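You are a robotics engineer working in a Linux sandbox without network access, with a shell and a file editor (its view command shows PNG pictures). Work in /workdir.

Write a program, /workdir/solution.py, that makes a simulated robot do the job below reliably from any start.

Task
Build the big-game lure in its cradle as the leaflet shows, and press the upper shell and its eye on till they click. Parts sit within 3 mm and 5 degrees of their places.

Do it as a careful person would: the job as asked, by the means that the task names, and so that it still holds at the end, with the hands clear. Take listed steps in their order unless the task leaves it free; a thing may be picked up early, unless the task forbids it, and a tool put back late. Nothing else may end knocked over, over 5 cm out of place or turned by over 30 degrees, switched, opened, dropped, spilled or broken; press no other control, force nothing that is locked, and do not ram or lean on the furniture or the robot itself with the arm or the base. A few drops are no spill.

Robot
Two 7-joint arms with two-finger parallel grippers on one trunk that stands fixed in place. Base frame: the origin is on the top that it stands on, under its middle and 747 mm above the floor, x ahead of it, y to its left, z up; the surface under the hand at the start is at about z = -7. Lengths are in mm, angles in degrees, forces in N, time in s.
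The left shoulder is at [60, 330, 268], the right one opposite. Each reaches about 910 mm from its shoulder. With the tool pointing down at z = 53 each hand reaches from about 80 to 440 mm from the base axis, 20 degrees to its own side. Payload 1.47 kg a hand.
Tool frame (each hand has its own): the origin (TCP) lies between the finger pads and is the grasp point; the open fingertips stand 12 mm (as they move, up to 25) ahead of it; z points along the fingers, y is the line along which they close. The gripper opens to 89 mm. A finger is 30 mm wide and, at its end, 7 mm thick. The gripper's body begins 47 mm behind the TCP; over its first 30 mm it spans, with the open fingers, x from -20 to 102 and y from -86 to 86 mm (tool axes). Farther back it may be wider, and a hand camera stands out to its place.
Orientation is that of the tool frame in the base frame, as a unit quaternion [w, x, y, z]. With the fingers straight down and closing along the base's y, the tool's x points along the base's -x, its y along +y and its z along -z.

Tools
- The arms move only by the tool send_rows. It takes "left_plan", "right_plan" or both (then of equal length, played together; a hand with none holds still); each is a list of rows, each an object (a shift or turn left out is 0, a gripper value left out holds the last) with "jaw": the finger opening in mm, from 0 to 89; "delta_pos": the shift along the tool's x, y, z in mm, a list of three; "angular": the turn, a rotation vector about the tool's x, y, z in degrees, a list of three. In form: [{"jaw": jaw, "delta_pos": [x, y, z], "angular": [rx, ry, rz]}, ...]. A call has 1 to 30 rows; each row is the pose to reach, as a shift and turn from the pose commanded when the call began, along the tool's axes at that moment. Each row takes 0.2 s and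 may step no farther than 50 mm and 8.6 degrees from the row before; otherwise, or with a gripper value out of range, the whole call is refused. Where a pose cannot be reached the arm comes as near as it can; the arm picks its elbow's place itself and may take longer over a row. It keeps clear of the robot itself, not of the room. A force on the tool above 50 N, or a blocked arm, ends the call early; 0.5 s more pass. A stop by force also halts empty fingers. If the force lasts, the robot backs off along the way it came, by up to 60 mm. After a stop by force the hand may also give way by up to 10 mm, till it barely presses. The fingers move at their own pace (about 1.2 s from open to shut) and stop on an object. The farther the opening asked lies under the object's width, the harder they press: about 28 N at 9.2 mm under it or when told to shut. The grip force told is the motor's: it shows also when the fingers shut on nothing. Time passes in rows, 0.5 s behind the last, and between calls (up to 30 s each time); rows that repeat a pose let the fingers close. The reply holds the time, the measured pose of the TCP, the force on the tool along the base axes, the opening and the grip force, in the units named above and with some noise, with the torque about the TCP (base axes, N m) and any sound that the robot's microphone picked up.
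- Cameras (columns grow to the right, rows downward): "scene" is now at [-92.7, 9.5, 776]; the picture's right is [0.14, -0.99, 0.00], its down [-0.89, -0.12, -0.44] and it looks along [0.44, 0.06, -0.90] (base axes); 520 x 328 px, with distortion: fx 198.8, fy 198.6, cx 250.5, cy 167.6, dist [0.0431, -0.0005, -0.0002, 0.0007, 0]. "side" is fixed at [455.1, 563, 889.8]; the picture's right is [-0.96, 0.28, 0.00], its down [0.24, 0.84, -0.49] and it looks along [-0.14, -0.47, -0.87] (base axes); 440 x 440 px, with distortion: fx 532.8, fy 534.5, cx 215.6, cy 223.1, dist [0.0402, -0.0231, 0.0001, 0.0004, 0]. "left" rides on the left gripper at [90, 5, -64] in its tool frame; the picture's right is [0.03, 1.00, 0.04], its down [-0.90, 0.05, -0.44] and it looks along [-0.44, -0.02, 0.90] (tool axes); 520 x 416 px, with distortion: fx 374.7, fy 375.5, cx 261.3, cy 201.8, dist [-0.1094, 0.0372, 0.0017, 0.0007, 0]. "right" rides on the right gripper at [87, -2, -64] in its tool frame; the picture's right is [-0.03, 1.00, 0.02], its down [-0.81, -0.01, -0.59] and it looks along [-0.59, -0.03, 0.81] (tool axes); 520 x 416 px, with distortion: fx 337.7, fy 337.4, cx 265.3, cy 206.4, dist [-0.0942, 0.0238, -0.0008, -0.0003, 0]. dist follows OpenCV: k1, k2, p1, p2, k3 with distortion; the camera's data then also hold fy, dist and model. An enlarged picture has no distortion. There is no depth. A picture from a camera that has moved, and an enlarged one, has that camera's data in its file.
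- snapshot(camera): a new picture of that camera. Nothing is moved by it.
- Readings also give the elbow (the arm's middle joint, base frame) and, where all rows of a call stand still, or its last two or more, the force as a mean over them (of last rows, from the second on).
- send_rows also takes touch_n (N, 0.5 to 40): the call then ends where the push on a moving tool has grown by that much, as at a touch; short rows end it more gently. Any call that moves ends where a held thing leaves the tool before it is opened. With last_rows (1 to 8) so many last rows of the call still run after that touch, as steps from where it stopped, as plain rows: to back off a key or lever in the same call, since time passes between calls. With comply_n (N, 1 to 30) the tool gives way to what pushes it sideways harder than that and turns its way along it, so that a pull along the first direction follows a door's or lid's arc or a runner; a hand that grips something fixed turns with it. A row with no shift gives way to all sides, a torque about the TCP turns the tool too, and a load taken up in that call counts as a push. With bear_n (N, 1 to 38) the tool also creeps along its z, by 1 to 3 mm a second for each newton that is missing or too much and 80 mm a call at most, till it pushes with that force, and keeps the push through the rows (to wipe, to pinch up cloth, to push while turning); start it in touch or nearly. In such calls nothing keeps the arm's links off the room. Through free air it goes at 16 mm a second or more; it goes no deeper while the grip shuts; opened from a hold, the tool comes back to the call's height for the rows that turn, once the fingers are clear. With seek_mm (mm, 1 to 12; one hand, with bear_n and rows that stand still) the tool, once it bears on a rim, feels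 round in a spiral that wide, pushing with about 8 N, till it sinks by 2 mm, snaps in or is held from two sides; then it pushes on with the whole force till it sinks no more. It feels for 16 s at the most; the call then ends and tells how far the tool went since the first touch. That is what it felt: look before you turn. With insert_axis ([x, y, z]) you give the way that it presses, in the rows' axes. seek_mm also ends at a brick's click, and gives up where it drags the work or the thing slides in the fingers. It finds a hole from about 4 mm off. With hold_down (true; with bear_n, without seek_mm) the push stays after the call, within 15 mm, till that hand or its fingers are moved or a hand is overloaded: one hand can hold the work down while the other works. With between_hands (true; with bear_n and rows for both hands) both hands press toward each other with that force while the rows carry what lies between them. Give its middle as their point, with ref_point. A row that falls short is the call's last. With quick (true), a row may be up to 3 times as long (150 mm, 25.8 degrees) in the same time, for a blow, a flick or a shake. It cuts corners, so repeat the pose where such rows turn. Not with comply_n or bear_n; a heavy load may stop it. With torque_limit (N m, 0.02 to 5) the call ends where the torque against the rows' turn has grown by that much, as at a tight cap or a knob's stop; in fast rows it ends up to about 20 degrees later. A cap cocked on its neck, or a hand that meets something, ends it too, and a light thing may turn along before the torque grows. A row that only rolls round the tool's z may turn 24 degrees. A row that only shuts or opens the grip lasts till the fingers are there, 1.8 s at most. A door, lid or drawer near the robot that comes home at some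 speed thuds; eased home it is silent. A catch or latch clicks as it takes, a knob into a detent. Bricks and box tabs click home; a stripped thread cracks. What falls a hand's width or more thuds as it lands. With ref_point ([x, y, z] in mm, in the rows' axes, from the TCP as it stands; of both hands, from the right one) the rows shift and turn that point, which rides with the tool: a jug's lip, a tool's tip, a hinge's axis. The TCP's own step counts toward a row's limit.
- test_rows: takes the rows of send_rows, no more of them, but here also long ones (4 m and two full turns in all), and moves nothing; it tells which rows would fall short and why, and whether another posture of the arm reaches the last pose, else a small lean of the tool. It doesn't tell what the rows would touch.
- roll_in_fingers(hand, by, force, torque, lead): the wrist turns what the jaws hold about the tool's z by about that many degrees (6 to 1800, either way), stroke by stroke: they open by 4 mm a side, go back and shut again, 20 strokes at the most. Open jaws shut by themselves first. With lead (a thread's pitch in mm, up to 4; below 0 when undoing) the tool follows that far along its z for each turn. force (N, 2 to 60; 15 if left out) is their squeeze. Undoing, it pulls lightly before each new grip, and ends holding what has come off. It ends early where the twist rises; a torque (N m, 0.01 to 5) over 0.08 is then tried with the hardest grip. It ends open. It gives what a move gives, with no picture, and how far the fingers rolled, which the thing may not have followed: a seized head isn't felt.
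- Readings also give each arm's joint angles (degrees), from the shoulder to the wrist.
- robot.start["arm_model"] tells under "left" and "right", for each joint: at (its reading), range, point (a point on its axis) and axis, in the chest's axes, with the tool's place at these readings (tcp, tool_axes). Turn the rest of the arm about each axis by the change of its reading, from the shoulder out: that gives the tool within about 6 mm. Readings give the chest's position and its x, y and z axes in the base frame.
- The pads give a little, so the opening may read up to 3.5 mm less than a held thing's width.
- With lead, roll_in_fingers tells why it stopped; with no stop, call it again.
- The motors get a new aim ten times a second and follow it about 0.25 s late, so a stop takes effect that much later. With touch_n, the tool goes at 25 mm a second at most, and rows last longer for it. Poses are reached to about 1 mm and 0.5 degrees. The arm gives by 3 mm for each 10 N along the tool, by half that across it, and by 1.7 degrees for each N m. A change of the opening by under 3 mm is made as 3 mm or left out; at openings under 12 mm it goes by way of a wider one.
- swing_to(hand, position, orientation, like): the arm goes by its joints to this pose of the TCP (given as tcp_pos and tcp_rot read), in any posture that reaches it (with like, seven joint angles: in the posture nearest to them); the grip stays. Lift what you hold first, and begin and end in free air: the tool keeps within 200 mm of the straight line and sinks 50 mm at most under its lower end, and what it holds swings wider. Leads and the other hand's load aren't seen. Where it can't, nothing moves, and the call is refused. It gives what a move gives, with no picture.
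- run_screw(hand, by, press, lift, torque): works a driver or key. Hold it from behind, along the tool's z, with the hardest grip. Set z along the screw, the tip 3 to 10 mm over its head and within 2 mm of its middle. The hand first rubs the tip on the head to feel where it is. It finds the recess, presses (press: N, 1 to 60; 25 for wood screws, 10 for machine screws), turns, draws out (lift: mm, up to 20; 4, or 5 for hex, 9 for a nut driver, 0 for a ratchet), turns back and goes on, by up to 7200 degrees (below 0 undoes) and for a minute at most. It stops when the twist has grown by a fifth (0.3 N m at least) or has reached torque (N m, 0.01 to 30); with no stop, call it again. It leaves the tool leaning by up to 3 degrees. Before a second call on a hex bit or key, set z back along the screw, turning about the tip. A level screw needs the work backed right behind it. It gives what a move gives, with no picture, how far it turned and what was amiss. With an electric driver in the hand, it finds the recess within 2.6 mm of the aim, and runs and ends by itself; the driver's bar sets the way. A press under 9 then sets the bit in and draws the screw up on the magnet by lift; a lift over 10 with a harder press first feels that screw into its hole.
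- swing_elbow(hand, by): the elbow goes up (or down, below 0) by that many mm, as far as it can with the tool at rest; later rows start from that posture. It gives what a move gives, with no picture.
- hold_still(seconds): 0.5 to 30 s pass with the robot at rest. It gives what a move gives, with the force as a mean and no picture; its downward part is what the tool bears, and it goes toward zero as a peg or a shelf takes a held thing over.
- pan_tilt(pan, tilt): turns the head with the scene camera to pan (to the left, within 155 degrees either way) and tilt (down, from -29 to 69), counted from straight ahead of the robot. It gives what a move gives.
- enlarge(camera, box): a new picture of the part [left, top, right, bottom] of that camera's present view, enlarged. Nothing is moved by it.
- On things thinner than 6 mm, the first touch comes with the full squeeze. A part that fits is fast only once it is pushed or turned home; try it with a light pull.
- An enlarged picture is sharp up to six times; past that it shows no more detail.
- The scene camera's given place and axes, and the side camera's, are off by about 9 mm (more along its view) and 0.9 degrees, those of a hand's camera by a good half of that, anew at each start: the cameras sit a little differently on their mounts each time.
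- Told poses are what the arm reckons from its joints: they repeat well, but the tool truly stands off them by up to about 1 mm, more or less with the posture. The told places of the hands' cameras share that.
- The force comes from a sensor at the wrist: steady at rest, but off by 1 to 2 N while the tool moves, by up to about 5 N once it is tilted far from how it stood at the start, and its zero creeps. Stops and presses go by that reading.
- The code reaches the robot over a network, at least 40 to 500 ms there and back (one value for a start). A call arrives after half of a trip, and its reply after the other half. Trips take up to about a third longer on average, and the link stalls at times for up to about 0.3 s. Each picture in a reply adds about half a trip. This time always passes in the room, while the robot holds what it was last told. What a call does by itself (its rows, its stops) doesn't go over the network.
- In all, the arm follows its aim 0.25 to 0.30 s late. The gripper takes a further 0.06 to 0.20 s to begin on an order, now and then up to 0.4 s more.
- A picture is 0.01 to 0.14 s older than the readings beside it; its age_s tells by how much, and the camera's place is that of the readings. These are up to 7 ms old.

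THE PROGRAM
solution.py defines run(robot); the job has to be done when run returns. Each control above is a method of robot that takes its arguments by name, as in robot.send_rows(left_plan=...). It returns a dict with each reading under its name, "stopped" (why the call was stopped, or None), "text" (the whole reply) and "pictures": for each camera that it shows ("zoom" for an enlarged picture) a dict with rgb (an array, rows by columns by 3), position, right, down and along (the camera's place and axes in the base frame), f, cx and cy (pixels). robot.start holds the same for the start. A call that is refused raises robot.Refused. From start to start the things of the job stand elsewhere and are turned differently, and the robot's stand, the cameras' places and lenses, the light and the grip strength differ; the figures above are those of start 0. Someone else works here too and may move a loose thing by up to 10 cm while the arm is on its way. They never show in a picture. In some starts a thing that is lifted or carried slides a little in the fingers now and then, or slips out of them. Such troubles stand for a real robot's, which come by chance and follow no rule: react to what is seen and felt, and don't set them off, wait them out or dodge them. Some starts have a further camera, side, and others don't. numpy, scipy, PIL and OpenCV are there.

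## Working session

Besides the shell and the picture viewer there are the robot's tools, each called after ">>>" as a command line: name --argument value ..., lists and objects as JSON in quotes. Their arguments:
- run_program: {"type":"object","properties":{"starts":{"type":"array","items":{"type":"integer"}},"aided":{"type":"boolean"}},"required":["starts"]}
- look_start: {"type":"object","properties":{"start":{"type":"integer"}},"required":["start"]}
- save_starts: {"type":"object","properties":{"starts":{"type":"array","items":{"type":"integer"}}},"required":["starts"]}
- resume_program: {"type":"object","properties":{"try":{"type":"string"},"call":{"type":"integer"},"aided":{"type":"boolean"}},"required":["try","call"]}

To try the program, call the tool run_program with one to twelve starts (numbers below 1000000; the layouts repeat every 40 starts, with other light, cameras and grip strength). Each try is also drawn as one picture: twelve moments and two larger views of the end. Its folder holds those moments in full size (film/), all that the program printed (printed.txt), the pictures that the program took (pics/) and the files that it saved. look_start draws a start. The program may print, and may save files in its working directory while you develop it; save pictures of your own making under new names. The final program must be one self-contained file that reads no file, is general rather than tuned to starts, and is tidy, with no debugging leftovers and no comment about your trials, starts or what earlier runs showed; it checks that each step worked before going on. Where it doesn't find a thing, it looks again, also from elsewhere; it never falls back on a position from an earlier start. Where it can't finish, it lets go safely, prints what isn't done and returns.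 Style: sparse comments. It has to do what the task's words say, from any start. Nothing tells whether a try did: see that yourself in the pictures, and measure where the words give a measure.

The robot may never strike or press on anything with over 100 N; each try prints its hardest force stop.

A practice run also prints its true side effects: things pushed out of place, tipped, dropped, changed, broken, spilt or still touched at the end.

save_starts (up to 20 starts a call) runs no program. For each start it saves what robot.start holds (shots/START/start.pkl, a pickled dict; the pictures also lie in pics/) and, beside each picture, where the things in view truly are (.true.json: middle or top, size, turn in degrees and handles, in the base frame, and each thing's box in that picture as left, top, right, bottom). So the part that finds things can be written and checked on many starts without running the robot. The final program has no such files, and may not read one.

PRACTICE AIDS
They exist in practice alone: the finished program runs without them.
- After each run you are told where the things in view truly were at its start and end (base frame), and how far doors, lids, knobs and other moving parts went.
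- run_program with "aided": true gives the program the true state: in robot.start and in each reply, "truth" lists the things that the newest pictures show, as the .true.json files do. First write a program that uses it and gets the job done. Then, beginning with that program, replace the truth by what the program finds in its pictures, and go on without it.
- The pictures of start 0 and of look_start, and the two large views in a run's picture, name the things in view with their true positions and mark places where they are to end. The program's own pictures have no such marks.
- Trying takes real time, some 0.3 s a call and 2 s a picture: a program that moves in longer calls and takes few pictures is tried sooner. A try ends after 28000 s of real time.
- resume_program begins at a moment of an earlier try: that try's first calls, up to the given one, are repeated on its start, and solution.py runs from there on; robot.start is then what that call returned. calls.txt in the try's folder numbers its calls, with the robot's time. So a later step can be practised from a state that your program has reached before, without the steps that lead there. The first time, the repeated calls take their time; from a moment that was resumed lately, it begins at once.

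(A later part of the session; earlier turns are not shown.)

>>> run_program --starts '[323,330,337,344,349,356]' --aided true

```text
start 323: the program ran to its end; ended at 928 s after 610 calls; force stops 0; side effects: none; picture: runs/034_start323/film.png
truly, at the start (base frame, mm): lure cradle middle [248.0, -82.0, 6.0], turned 3.0 degrees; lower lure shell middle [396.0, 213.0, 12.0], turned -113.0 degrees; brass weight middle [268.0, -445.0, 13.0], turned -30.0 degrees; brass weight middle [311.0, -418.0, 13.0], turned 40.0 degrees; brass weight middle [226.0, -302.0, 13.0], turned -94.0 degrees; lure rattle middle [262.0, -245.0, 13.0], turned -2.0 degrees; lure rattle middle [171.0, -292.0, 3.0], turned 50.0 degrees; hook hanger middle [321.0, -363.0, 12.0], turned -15.0 degrees; hook hanger middle [224.0, -423.0, 12.0], turned -111.0 degrees; hook hanger middle [316.0, -256.0, 12.0], turned 105.0 degrees; diving lip middle [294.0, -403.0, 17.0], turned -105.0 degrees; upper lure shell middle [287.0, 271.0, 10.0], turned 67.0 degrees; lure eye middle [184.0, -402.0, 13.0], turned -105.0 degrees; lure leaflet middle [554.0, -58.0, 124.0], turned -105.0 degrees; folded orange t-shirt middle [16.0, -587.0, 22.0], turned -96.0 degrees; folded orange t-shirt middle [26.0, -585.0, 1.0], turned -98.0 degrees
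truly, at the end (base frame, mm): lure cradle middle [312.0, -10.0, 6.0], turned 3.0 degrees; lower lure shell middle [313.0, -1.0, 22.0], turned 2.0 degrees; brass weight middle [266.0, -10.0, 25.0], turned 11.0 degrees; brass weight middle [275.0, 10.0, 26.0], turned -19.0 degrees; brass weight middle [288.0, -12.0, 25.0], turned 37.0 degrees; lure rattle middle [262.0, -245.0, 13.0], turned -2.0 degrees; lure rattle middle [171.0, -292.0, 3.0], turned 50.0 degrees; hook hanger middle [321.0, -363.0, 12.0], turned -15.0 degrees; hook hanger middle [224.0, -423.0, 12.0], turned -111.0 degrees; hook hanger middle [316.0, -256.0, 12.0], turned 105.0 degrees; diving lip middle [293.0, -403.0, 17.0], turned -105.0 degrees; upper lure shell middle [287.0, 271.0, 10.0], turned 67.0 degrees; lure eye middle [184.0, -402.0, 13.0], turned -105.0 degrees; orange t-shirt middle [288.0, -633.0, 23.0], its own corners (two of the hem, then the upper outer ends) [[283.0, -712.0, -8.0], [283.0, -640.0, -8.0], [391.0, -596.0, -8.0], [205.0, -678.0, -8.0]], the middle of its top edge [320.0, -553.0, -4.0], 21% lying open; lure fittings board middle [256.0, -339.0, 1.0], turned -105.0 degrees; lure body board middle [334.0, 228.0, -4.0], turned -105.0 degrees
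Trying again: DROP weight 3.
Giving up: no weight is to be seen.
Not done: weight at -2 mm, rattle at 14 mm, rattle at 44 mm, hanger at 91 mm, hanger at 28 mm, hanger at -91 mm, lip, upper shell, eye.

start 330: the program ran to its end; ended at 2930 s after 1538 calls; force stops 0; side effects: none; picture: runs/034_start330/film.png
truly, at the start (base frame, mm): lure cradle middle [323.0, 51.0, 10.0], turned 83.0 degrees; lower lure shell middle [417.0, 384.0, 14.0], turned 56.0 degrees; brass weight middle [199.0, -354.0, 6.0], turned -107.0 degrees; brass weight middle [303.0, -326.0, 15.0], turned 22.0 degrees; brass weight middle [339.0, -201.0, 15.0], turned -25.0 degrees; lure rattle middle [251.0, -176.0, 15.0], turned -71.0 degrees; lure rattle middle [371.0, -367.0, 6.0], turned -52.0 degrees; hook hanger middle [298.0, -218.0, 14.0], turned -93.0 degrees; hook hanger middle [349.0, -253.0, 14.0], turned 47.0 degrees; hook hanger middle [318.0, -184.0, 14.0], turned -79.0 degrees; diving lip middle [359.0, -312.0, 19.0], turned -82.0 degrees; upper lure shell middle [285.0, 357.0, 12.0], turned 63.0 degrees; lure eye middle [272.0, -349.0, 13.0], turned -78.0 degrees; lure leaflet middle [597.0, 10.0, 125.0], turned -97.0 degrees; orange t-shirt middle [336.0, -549.0, 25.0], its own corners (two of the hem, then the upper outer ends) [[333.0, -628.0, -6.0], [331.0, -556.0, -6.0], [438.0, -509.0, -6.0], [254.0, -596.0, -6.0]], the middle of its top edge [366.0, -468.0, -2.0], 21% lying open; lure fittings board middle [304.0, -258.0, 2.0], turned -78.0 degrees
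truly, at the end (base frame, mm): lure cradle middle [323.0, 51.0, 10.0], turned 83.0 degrees; lower lure shell middle [313.0, 50.0, 27.0], turned 83.0 degrees; brass weight middle [326.0, 46.0, 31.0], turned -131.0 degrees; brass weight middle [320.0, 22.0, 31.0], turned -20.0 degrees; brass weight middle [314.0, -3.0, 31.0], turned 44.0 degrees; lure rattle middle [308.0, 97.0, 31.0], turned -24.0 degrees; lure rattle middle [301.0, 66.0, 31.0], turned 103.0 degrees; hook hanger middle [324.0, 56.0, 33.0], turned -12.0 degrees; hook hanger middle [325.0, 156.0, 30.0], turned 86.0 degrees; hook hanger middle [317.0, 141.0, 30.0], turned 96.0 degrees; diving lip middle [359.0, -311.0, 19.0], turned -81.0 degrees; upper lure shell middle [285.0, 357.0, 12.0], turned 63.0 degrees; lure eye middle [272.0, -349.0, 13.0], turned -78.0 degrees; orange t-shirt middle [336.0, -549.0, 25.0], its own corners (two of the hem, then the upper outer ends) [[333.0, -628.0, -6.0], [331.0, -556.0, -6.0], [438.0, -509.0, -6.0], [254.0, -596.0, -6.0]], the middle of its top edge [366.0, -468.0, -2.0], 21% lying open; lure body board middle [360.0, 353.0, -3.0], turned -90.0 degrees; folded orange t-shirt middle [62.0, -510.0, 24.0], turned -94.0 degrees
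Trying again: DROP weight 6.
Trying again: DROP weight 9.
Trying again: DROP rattle 0.
Trying again: DROP hanger 13.
Trying again: the hanger at 91 mm does not go in.
Trying again: the hanger at 91 mm does not go in.
Trying again: the hanger at 91 mm does not go in.
Trying again: the hanger at 91 mm does not go in.
Trying again: the hanger at 91 mm does not go in.
Trying again: DROP hanger 5.
Giving up: no hanger is to be seen.
Not done: hanger at 28 mm, hanger at -91 mm, lip, upper shell, eye.

start 337: the program ran to its end; ended at 2712 s after 1748 calls; force stops 1, the hardest at 50 N; side effects: none; picture: runs/034_start337/film.png
truly, at the start (base frame, mm): lure cradle middle [195.0, 38.0, 12.0], turned 180.0 degrees; lower lure shell middle [207.0, 401.0, 18.0], turned 73.0 degrees; brass weight middle [179.0, -226.0, 3.0], turned -55.0 degrees; brass weight middle [331.0, -252.0, 19.0], turned 70.0 degrees; brass weight middle [288.0, -205.0, 19.0], turned -42.0 degrees; lure rattle middle [343.0, -171.0, 19.0], turned 173.0 degrees; lure rattle middle [221.0, -178.0, 19.0], turned -79.0 degrees; hook hanger middle [286.0, -331.0, 17.0], turned 71.0 degrees; hook hanger middle [314.0, -141.0, 8.0], turned -180.0 degrees; hook hanger middle [197.0, -309.0, 8.0], turned 167.0 degrees; diving lip middle [335.0, -296.0, 22.0], turned -80.0 degrees; upper lure shell middle [271.0, 373.0, 16.0], turned -123.0 degrees; lure eye middle [246.0, -345.0, 18.0], turned -81.0 degrees; orange t-shirt middle [376.0, -516.0, 29.0], its own corners (two of the hem, then the upper outer ends) [[387.0, -594.0, -1.0], [372.0, -523.0, -1.0], [470.0, -459.0, -2.0], [304.0, -577.0, -2.0]], the middle of its top edge [391.0, -431.0, 2.0], 21% lying open;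 lure leaflet middle [543.0, 76.0, 130.0], turned -82.0 degrees; lure fittings board middle [286.0, -260.0, 7.0], turned -81.0 degrees
truly, at the end (base frame, mm): lure cradle middle [195.0, 37.0, 12.0], turned 179.0 degrees; lower lure shell middle [196.0, 30.0, 28.0], turned 180.0 degrees; brass weight middle [198.0, 41.0, 31.0], turned 29.0 degrees; brass weight middle [242.0, 36.0, 31.0], turned 33.0 degrees; brass weight middle [220.0, 39.0, 31.0], turned -60.0 degrees; lure rattle middle [183.0, 18.0, 31.0], turned -146.0 degrees; lure rattle middle [154.0, 21.0, 31.0], turned 52.0 degrees; hook hanger middle [101.0, 30.0, 30.0], turned 180.0 degrees; hook hanger middle [170.0, 53.0, 30.0], turned 89.0 degrees; hook hanger middle [290.0, 29.0, 30.0], turned 0.0 degrees; diving lip middle [121.0, 54.0, 32.0], turned 128.0 degrees; upper lure shell middle [196.0, 30.0, 42.0], turned 180.0 degrees; lure eye middle [121.0, 27.0, 51.0], turned 27.0 degrees; orange t-shirt middle [376.0, -516.0, 29.0], its own corners (two of the hem, then the upper outer ends) [[387.0, -594.0, -1.0], [372.0, -523.0, -1.0], [470.0, -459.0, -2.0], [304.0, -577.0, -2.0]], the middle of its top edge [391.0, -431.0, 2.0], 21% lying open; lure body board middle [241.0, 389.0, 2.0], turned -96.0 degrees; folded orange t-shirt middle [100.0, -527.0, 28.0], turned -84.0 degrees
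Trying again: the right camera's views of the cradle disagree.
Trying again: DROP weight 5.
Trying again: the right arm did not arrive (stopped in row 1 (right hand): the force on the tool passed its limit at 50 N (the readings are from after the stop); the commanded pose is now the measured one).
Trying again: DROP weight 20.
Trying again: DROP rattle 34.
Trying again: DROP hanger 0.
Trying again: the hanger is not where it was.
Trying again: DROP hanger 0.
Trying again: the part slipped out of the fingers.
Trying again: the hanger at 28 mm does not go in.
Trying again: DROP hanger 10.
Trying again: the left arm finds no way.
Trying again: the left arm finds no way.
Trying again: the left arm finds no way.
Trying again: the left arm finds no way.
Trying again: the part slipped out of the fingers.
Trying again: the part slipped out of the fingers.
Trying again: the fingers missed the hanger.
Trying again: the part slipped out of the fingers.
Trying again: DROP lip 20.
Trying again: DROP eye 0.
The lure is built.

start 344: the program ran to its end; ended at 1801 s after 1066 calls; force stops 0; side effects: none; picture: runs/034_start344/film.png
truly, at the start (base frame, mm): lure cradle middle [308.0, -25.0, 8.0], turned 179.0 degrees; lower lure shell middle [361.0, 340.0, 14.0], turned 87.0 degrees; brass weight middle [313.0, -282.0, 14.0], turned 59.0 degrees; brass weight middle [340.0, -283.0, 14.0], turned 71.0 degrees; brass weight middle [266.0, -184.0, 5.0], turned 69.0 degrees; lure rattle middle [343.0, -170.0, 14.0], turned -52.0 degrees; lure rattle middle [381.0, -244.0, 14.0], turned -101.0 degrees; hook hanger middle [259.0, -331.0, 4.0], turned -80.0 degrees; hook hanger middle [417.0, -298.0, 12.0], turned 42.0 degrees; hook hanger middle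 [343.0, -324.0, 12.0], turned -177.0 degrees; diving lip middle [387.0, -295.0, 17.0], turned -89.0 degrees; upper lure shell middle [253.0, 358.0, 11.0], turned -79.0 degrees; lure eye middle [293.0, -300.0, 11.0], turned -100.0 degrees; orange t-shirt middle [431.0, -523.0, 23.0], its own corners (two of the hem, then the upper outer ends) [[441.0, -601.0, -8.0], [427.0, -530.0, -8.0], [525.0, -467.0, -8.0], [358.0, -583.0, -8.0]], the middle of its top edge [447.0, -438.0, -4.0], 21% lying open; lure leaflet middle [577.0, 36.0, 124.0], turned -88.0 degrees; lure fittings board middle [357.0, -234.0, 0.0], turned -100.0 degrees
truly, at the end (base frame, mm): lure cradle middle [308.0, -25.0, 8.0], turned 179.0 degrees; lower lure shell middle [308.0, -34.0, 26.0], turned 180.0 degrees; brass weight middle [311.0, -21.0, 29.0], turned 73.0 degrees; brass weight middle [362.0, -27.0, 29.0], turned 101.0 degrees; brass weight middle [336.0, -23.0, 29.0], turned 28.0 degrees; lure rattle middle [293.0, -47.0, 29.0], turned -29.0 degrees; lure rattle middle [261.0, -44.0, 29.0], turned 148.0 degrees; hook hanger middle [416.0, -35.0, 28.0], turned 2.0 degrees; hook hanger middle [279.0, -8.0, 28.0], turned 89.0 degrees; hook hanger middle [200.0, -33.0, 28.0], turned 180.0 degrees; diving lip middle [224.0, -6.0, 30.0], turned 126.0 degrees; upper lure shell middle [308.0, -34.0, 42.0], turned 180.0 degrees; lure eye middle [223.0, -37.0, 53.0], turned 123.0 degrees; folded orange t-shirt middle [155.0, -531.0, 22.0], turned -84.0 degrees; lure body board middle [307.0, 351.0, -4.0], turned -85.0 degrees; folded orange t-shirt middle [164.0, -527.0, 1.0], turned -87.0 degrees
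Trying again: DROP weight 13.
Trying again: the part slipped out of the fingers.
Trying again: the part slipped out of the fingers.
Trying again: DROP weight 18.
Trying again: the weight is not where it was.
Trying again: DROP rattle 21.
Trying again: DROP hanger 0.
Trying again: DROP hanger 0.
Trying again: DROP hanger 35.
Trying again: the part slipped out of the fingers.
Trying again: DROP lip 0.
Trying again: DROP eye 7.
The lure is built.

start 349: the program ran to its end; ended at 1992 s after 1382 calls; force stops 0; side effects: none; picture: runs/034_start349/film.png
truly, at the start (base frame, mm): lure cradle middle [330.0, 30.0, 13.0], turned -89.0 degrees; lower lure shell middle [222.0, 339.0, 19.0], turned 97.0 degrees; brass weight middle [365.0, -334.0, 19.0], turned 20.0 degrees; brass weight middle [431.0, -247.0, 19.0], turned 81.0 degrees; brass weight middle [412.0, -352.0, 11.0], turned -114.0 degrees; lure rattle middle [379.0, -161.0, 22.0], turned -164.0 degrees; lure rattle middle [421.0, -155.0, 11.0], turned 96.0 degrees; hook hanger middle [339.0, -157.0, 18.0], turned -131.0 degrees; hook hanger middle [305.0, -220.0, 18.0], turned 29.0 degrees; hook hanger middle [253.0, -238.0, 18.0], turned 175.0 degrees; diving lip middle [399.0, -292.0, 22.0], turned -77.0 degrees; upper lure shell middle [308.0, 329.0, 17.0], turned 112.0 degrees; lure eye middle [305.0, -335.0, 18.0], turned 95.0 degrees; orange t-shirt middle [435.0, -523.0, 30.0], its own corners (two of the hem, then the upper outer ends) [[447.0, -601.0, 0.0], [432.0, -530.0, 0.0], [529.0, -465.0, 0.0], [364.0, -584.0, 0.0]], the middle of its top edge [450.0, -438.0, 4.0], 21% lying open; lure leaflet middle [564.0, 123.0, 131.0], turned -81.0 degrees; folded orange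 t-shirt middle [159.0, -535.0, 30.0], turned -84.0 degrees
truly, at the end (base frame, mm): lure cradle middle [330.0, 30.0, 13.0], turned -88.0 degrees; lower lure shell middle [337.0, 29.0, 29.0], turned -88.0 degrees; brass weight middle [326.0, 52.0, 32.0], turned 119.0 degrees; brass weight middle [329.0, 74.0, 32.0], turned 126.0 degrees; brass weight middle [325.0, 30.0, 32.0], turned -21.0 degrees; lure rattle middle [349.0, 16.0, 32.0], turned 150.0 degrees; lure rattle middle [347.0, -11.0, 32.0], turned -86.0 degrees; hook hanger middle [343.0, -146.0, 18.0], turned -147.0 degrees; hook hanger middle [337.0, -66.0, 35.0], turned -127.0 degrees; hook hanger middle [258.0, -235.0, 18.0], turned 167.0 degrees; diving lip middle [399.0, -292.0, 22.0], turned -77.0 degrees; upper lure shell middle [308.0, 329.0, 17.0], turned 112.0 degrees; lure eye middle [305.0, -335.0, 18.0], turned 95.0 degrees; folded orange t-shirt middle [159.0, -535.0, 30.0], turned -84.0 degrees; lure body board middle [288.0, 332.0, 3.0], turned -80.0 degrees; folded orange t-shirt middle [169.0, -530.0, 9.0], turned -86.0 degrees
Trying again: the right camera's views of the cradle disagree.
Trying again: DROP weight 0.
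Trying again: DROP weight 28.
Trying again: DROP rattle 0.
Trying again: DROP hanger 2.
Trying again: the hanger at 91 mm does not go in.
Trying again: the hanger at 91 mm does not go in.
Trying again: the hanger at 91 mm does not go in.
Trying again: the hanger at 91 mm does not go in.
Trying again: the hanger at 91 mm does not go in.
Trying again: the hanger at 91 mm does not go in.
Trying again: the hanger at 91 mm does not go in.
Trying again: the hanger at 91 mm does not go in.
Trying again: the hanger at 91 mm does not go in.
Trying again: the hanger at 91 mm does not go in.
Trying again: the hanger at 91 mm does not go in.
Trying again: the hanger at 91 mm does not go in.
Trying again: the hanger at 91 mm does not go in.
Trying again: the hanger at 91 mm does not go in.
Trying again: the hanger at 91 mm does not go in.
Trying again: the hanger at 91 mm does not go in.
Trying again: the hanger at 91 mm does not go in.
Trying again: the hanger at 91 mm does not go in.
Giving up: the hanger at 91 mm does not go in.
Not done: hanger at 91 mm, hanger at 28 mm, hanger at -91 mm, lip, upper shell, eye.

start 356: the program ran to its end; ended at 1261 s after 678 calls; force stops 0; side effects: none; picture: runs/034_start356/film.png
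truly, at the start (base frame, mm): lure cradle middle [252.0, -48.0, 9.0], turned -11.0 degrees; lower lure shell middle [300.0, 244.0, 14.0], turned -97.0 degrees; brass weight middle [264.0, -183.0, 16.0], turned -71.0 degrees; brass weight middle [199.0, -175.0, 6.0], turned -149.0 degrees; brass weight middle [278.0, -238.0, 16.0], turned -122.0 degrees; lure rattle middle [350.0, -347.0, 16.0], turned 40.0 degrees; lure rattle middle [290.0, -356.0, 16.0], turned 11.0 degrees; hook hanger middle [317.0, -246.0, 15.0], turned -27.0 degrees; hook hanger middle [261.0, -290.0, 15.0], turned -170.0 degrees; hook hanger middle [320.0, -181.0, 15.0], turned 59.0 degrees; diving lip middle [313.0, -341.0, 20.0], turned -84.0 degrees; upper lure shell middle [421.0, 244.0, 12.0], turned -66.0 degrees; lure eye middle [213.0, -349.0, 15.0], turned -97.0 degrees; lure leaflet middle [587.0, 11.0, 126.0], turned -90.0 degrees; orange t-shirt middle [310.0, -567.0, 25.0], its own corners (two of the hem, then the upper outer ends) [[305.0, -646.0, -6.0], [305.0, -573.0, -6.0], [414.0, -530.0, -6.0], [227.0, -612.0, -6.0]], the middle of its top edge [342.0, -487.0, -2.0], 21% lying open; lure fittings board middle [279.0, -279.0, 3.0], turned -97.0 degrees
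truly, at the end (base frame, mm): lure cradle middle [252.0, -48.0, 9.0], turned -11.0 degrees; lower lure shell middle [255.0, -39.0, 26.0], turned -11.0 degrees; brass weight middle [203.0, -36.0, 30.0], turned -50.0 degrees; brass weight middle [226.0, -44.0, 30.0], turned 101.0 degrees; brass weight middle [210.0, -22.0, 23.0], turned 64.0 degrees; lure rattle middle [350.0, -347.0, 16.0], turned 40.0 degrees; lure rattle middle [290.0, -356.0, 16.0], turned 11.0 degrees; hook hanger middle [317.0, -246.0, 15.0], turned -27.0 degrees; hook hanger middle [261.0, -290.0, 15.0], turned -170.0 degrees; hook hanger middle [320.0, -181.0, 15.0], turned 59.0 degrees; diving lip middle [313.0, -341.0, 20.0], turned -84.0 degrees; upper lure shell middle [421.0, 244.0, 12.0], turned -66.0 degrees; lure eye middle [213.0, -349.0, 15.0], turned -97.0 degrees; orange t-shirt middle [310.0, -567.0, 25.0], its own corners (two of the hem, then the upper outer ends) [[305.0, -646.0, -6.0], [305.0, -573.0, -6.0], [414.0, -530.0, -6.0], [227.0, -612.0, -6.0]], the middle of its top edge [342.0, -487.0, -2.0], 21% lying open; lure body board middle [366.0, 235.0, -3.0], turned -86.0 degrees; lure fittings board middle [279.0, -279.0, 3.0], turned -97.0 degrees
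Trying again: DROP weight 11.
Trying again: there is no way to take the weight.
Trying again: there is no way to take the weight.
Trying again: the part slipped out of the fingers.
Giving up: no weight is to be seen.
Not done: weight at -2 mm, rattle at 14 mm, rattle at 44 mm, hanger at 91 mm, hanger at 28 mm, hanger at -91 mm, lip, upper shell, eye.
```

```bash
cd /workdir && ls && cat final.sh && wc -l src/*.py && diff -r bak/src_031 src | head -400
```

```text
__pycache__
bak
build.sh
final.sh
mont.py
off
pics
runs
shots
solution.py
src
start0
sub.py
tab.py
tab2.py
v
#!/bin/bash
cd /workdir; cat src/a_geo.py src/b_vision.py src/c_arm.py src/d_*.py | grep -v '^\s*log(' > solution.py
python3 - <<'PY'
import re
s = open('/workdir/solution.py').read()
s = re.sub(r'\n+(# -{20})', r'\n\n\n\1', s)
s = re.sub(r'\n{4,}', '\n\n\n', s).rstrip() + '\n'
open('/workdir/solution.py', 'w').write(s)
PY
python3 off/lint.py
   326 src/a_geo.py
   481 src/b_vision.py
   208 src/c_arm.py
   108 src/d_1room.py
   140 src/d_2grips.py
   376 src/d_3job.py
   597 src/d_4job.py
    47 src/dev.py
    26 src/e1.py
    57 src/e2.py
    26 src/e3.py
    64 src/x0.py
    20 src/x1.py
    20 src/x2.py
    16 src/x3.py
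  2512 total
diff -r bak/src_031/a_geo.py src/a_geo.py
96a97
> HANGER_RING = 20.6
255c256
<         marks += [ring_mark(4.15, 20.6, 0, length / 2, half_width=0.9, normal=0),
---
>         marks += [ring_mark(4.15, HANGER_RING, 0, length / 2, half_width=0.9, normal=0),
diff -r bak/src_031/b_vision.py src/b_vision.py
247a248,254
>     def walls(self):
>         """Points on the rim, sockets and ribs of a hollow part."""
>         marks = self.shape.marks
>         across = np.cross(marks[:, 3:6], UP) * marks[:, 9:10]
>         return apply(self.pose, np.concatenate([marks[:, :3] + side * across - depth * UP
>                                                 for side in (-1, 1) for depth in (0, 3, 6, 9)]))
> 
diff -r bak/src_031/d_2grips.py src/d_2grips.py
93,94c93,95
<     for yaw, lean, offset, shallow in product((0, 180, 90, -90), (0, -20, 20, 40), (0, -7, 7, -12, 12, -20, 20),
<                                               range(1 + (part.kind in CYLINDERS))):
---
>     rolls = part.kind in CYLINDERS and bool(abs(up[2]) < 0.7)
>     for yaw, lean, offset, shallow in product((0, 180, 90, -90), (0, -20, 20, 40, 58), (0, -7, 7, -12, 12, -20, 20),
>                                               range(1 + (part.kind in CYLINDERS) + rolls)):
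98c99
<         overhang = 8 * (part.kind in CYLINDERS and length > 1.5 * width and abs(up[2]) < 0.7)
---
>         overhang, highest = 8 * (rolls and length > width), 0.6 if rolls and width > length else 0.3
100c101
<         if (width > 10 and z + edge_rise(lean, offset) < depth + min(0.3 * size[2], 8)
---
>         if (width > 10 and z + edge_rise(lean, offset) < depth + min(highest * size[2], 8)
109a111,122
> def ring_grips(part, scale):
>     """Ways to hold a fallen hanger by its ring, just to move it to a free spot."""
>     radius, length, _ = np.multiply(CYLINDERS["hanger"], scale)
>     rest, width, grips = shift(0, length / 2, radius) @ turn(x=90), 1.8 * scale, []
>     for slope, yaw, offset in product((0, 25, 50, 80), (0, 180), (-4, 4, -11, 11, -15, 15)):
>         release = rest @ turn(z=slope)
>         x, _, z = apply(release, [HANGER_RING * scale, 0, 0])
>         tool = inv(release) @ pinch(x, z - 4, yaw, 0, offset, width)
>         grips.append(Grip(18 + slope / 40 + abs(offset) / 8, tool, width, release, rest))
>     return [grip for grip in grips if hand_gap(grip.tool, width, part.shape.solids[0].cloud(2)) > 2]
> 
> 
114,115c127,130
<     return ((upright_grips(part.kind, scale) if on_edge or not part.lying else righting_grips(part, scale))
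<             + shifting_grips(part))
---
>     if on_edge or not part.lying:
>         return upright_grips(part.kind, scale) + shifting_grips(part)
>     by_ring = ring_grips(part, scale) if part.kind == "hanger" else []
>     return righting_grips(part, scale) + shifting_grips(part) + by_ring
diff -r bak/src_031/d_4job.py src/d_4job.py
18c18
<         self.tried, self.origin = [], None
---
>         self.tried, self.balked, self.origin = [], [], None
28c28,30
<         surfaces = [self.ground, self.bumps, apply(self.cradle, slab)] + [p.cloud() for p in fixed if "shell" in p.kind]
---
>         inside = part.lying and self.over_lure(part.centre)
>         surfaces = [self.ground, self.bumps, apply(self.cradle, slab)]
>         surfaces += [p.walls() if inside and p.shape.hollow else p.cloud() for p in fixed if "shell" in p.kind]
48a51,55
>     def wariness(self, part, tool):
>         """The extra cost of shutting the fingers along a line on which they failed to take the part before."""
>         return sum(8 for plan in self.balked
>                    if norm(plan.part.centre - part.centre) < 8 and abs(plan.tool[:3, 1] @ tool[:3, 1]) > 0.9)
> 
82a90
>         picks += [self.wariness(part, pose @ grip.tool) for pose in poses]
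105c113
<             if plan.cost > 70 + self.distrust(plan.part, plan.grip):
---
>             if plan.cost > 70 + self.distrust(plan.part, plan.grip) + self.wariness(plan.part, plan.tool):
129c137,138
<         pose, share = surest(relocate(part, views, solids_of(group, True)) for group in (near, fixed))
---
>         blockers = solids_of(near, not self.over_lure(part.centre))
>         pose, share = surest(relocate(part, views, solids) for solids in (blockers, solids_of(fixed, True)))
133c142
<             fits = [relocate(other, views, solids_of(near, True))
---
>             fits = [relocate(other, views, blockers)
212c221
<         opening = self.widest_opening(plan.tool, part, width)
---
>         widest, unladen = self.widest_opening(plan.tool, part, width), arm.force[2]
215,217c224,231
<         arm.follow([way_in], jaw=opening)
<         touched = arm.follow([plan.tool], 3, touch_n=6)
<         if touched and norm((arm.pose - plan.tool)[:3, 3]) > 3:
---
>         self.balked.append(plan)
>         for opening, aside in ((widest, shift()), (width + 4.5, shift(y=1)), (width + 4.5, shift(y=-1))):
>             arm.follow([way_in @ aside], jaw=opening)
>             touched = arm.follow([plan.tool @ aside], 3, touch_n=6)
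>             log('  down', opening, touched, inv(plan.tool) @ arm.pose, when=touched)
>             if not touched or norm((arm.pose - plan.tool @ aside)[:3, 3]) < 3:
>                 break
>         else:
226c240
<         if stopped or not -(10 if width > 30 else 3.6) < arm.opening - width < 3 or arm.opening < 1.2:
---
>         if stopped or not -(10 if width > 30 else 3.6) < arm.opening - width < 1.5 or arm.opening < 1.2:
232a247,250
>         log('weight', unladen - arm.force[2])
>         if unladen - arm.force[2] > (1.8 if part.shape.large or part.kind == "weight" else 1.1):
>             raise Trouble(f"something came up with the {part.kind}")
>         self.balked.pop()
554c572
<         self.tried = []
---
>         self.tried, self.balked = [], []
566c584
<                     self.persist(self.next_step, times=12)
---
>                     self.persist(self.next_step, times=20)
Only in src: x3.py
```

```bash
cd /workdir && cp bak/solution_final_030.py solution.py && md5sum solution.py
```

```text
ac2db81bc0ea64175bde6cf55a8a51d8  solution.py
```

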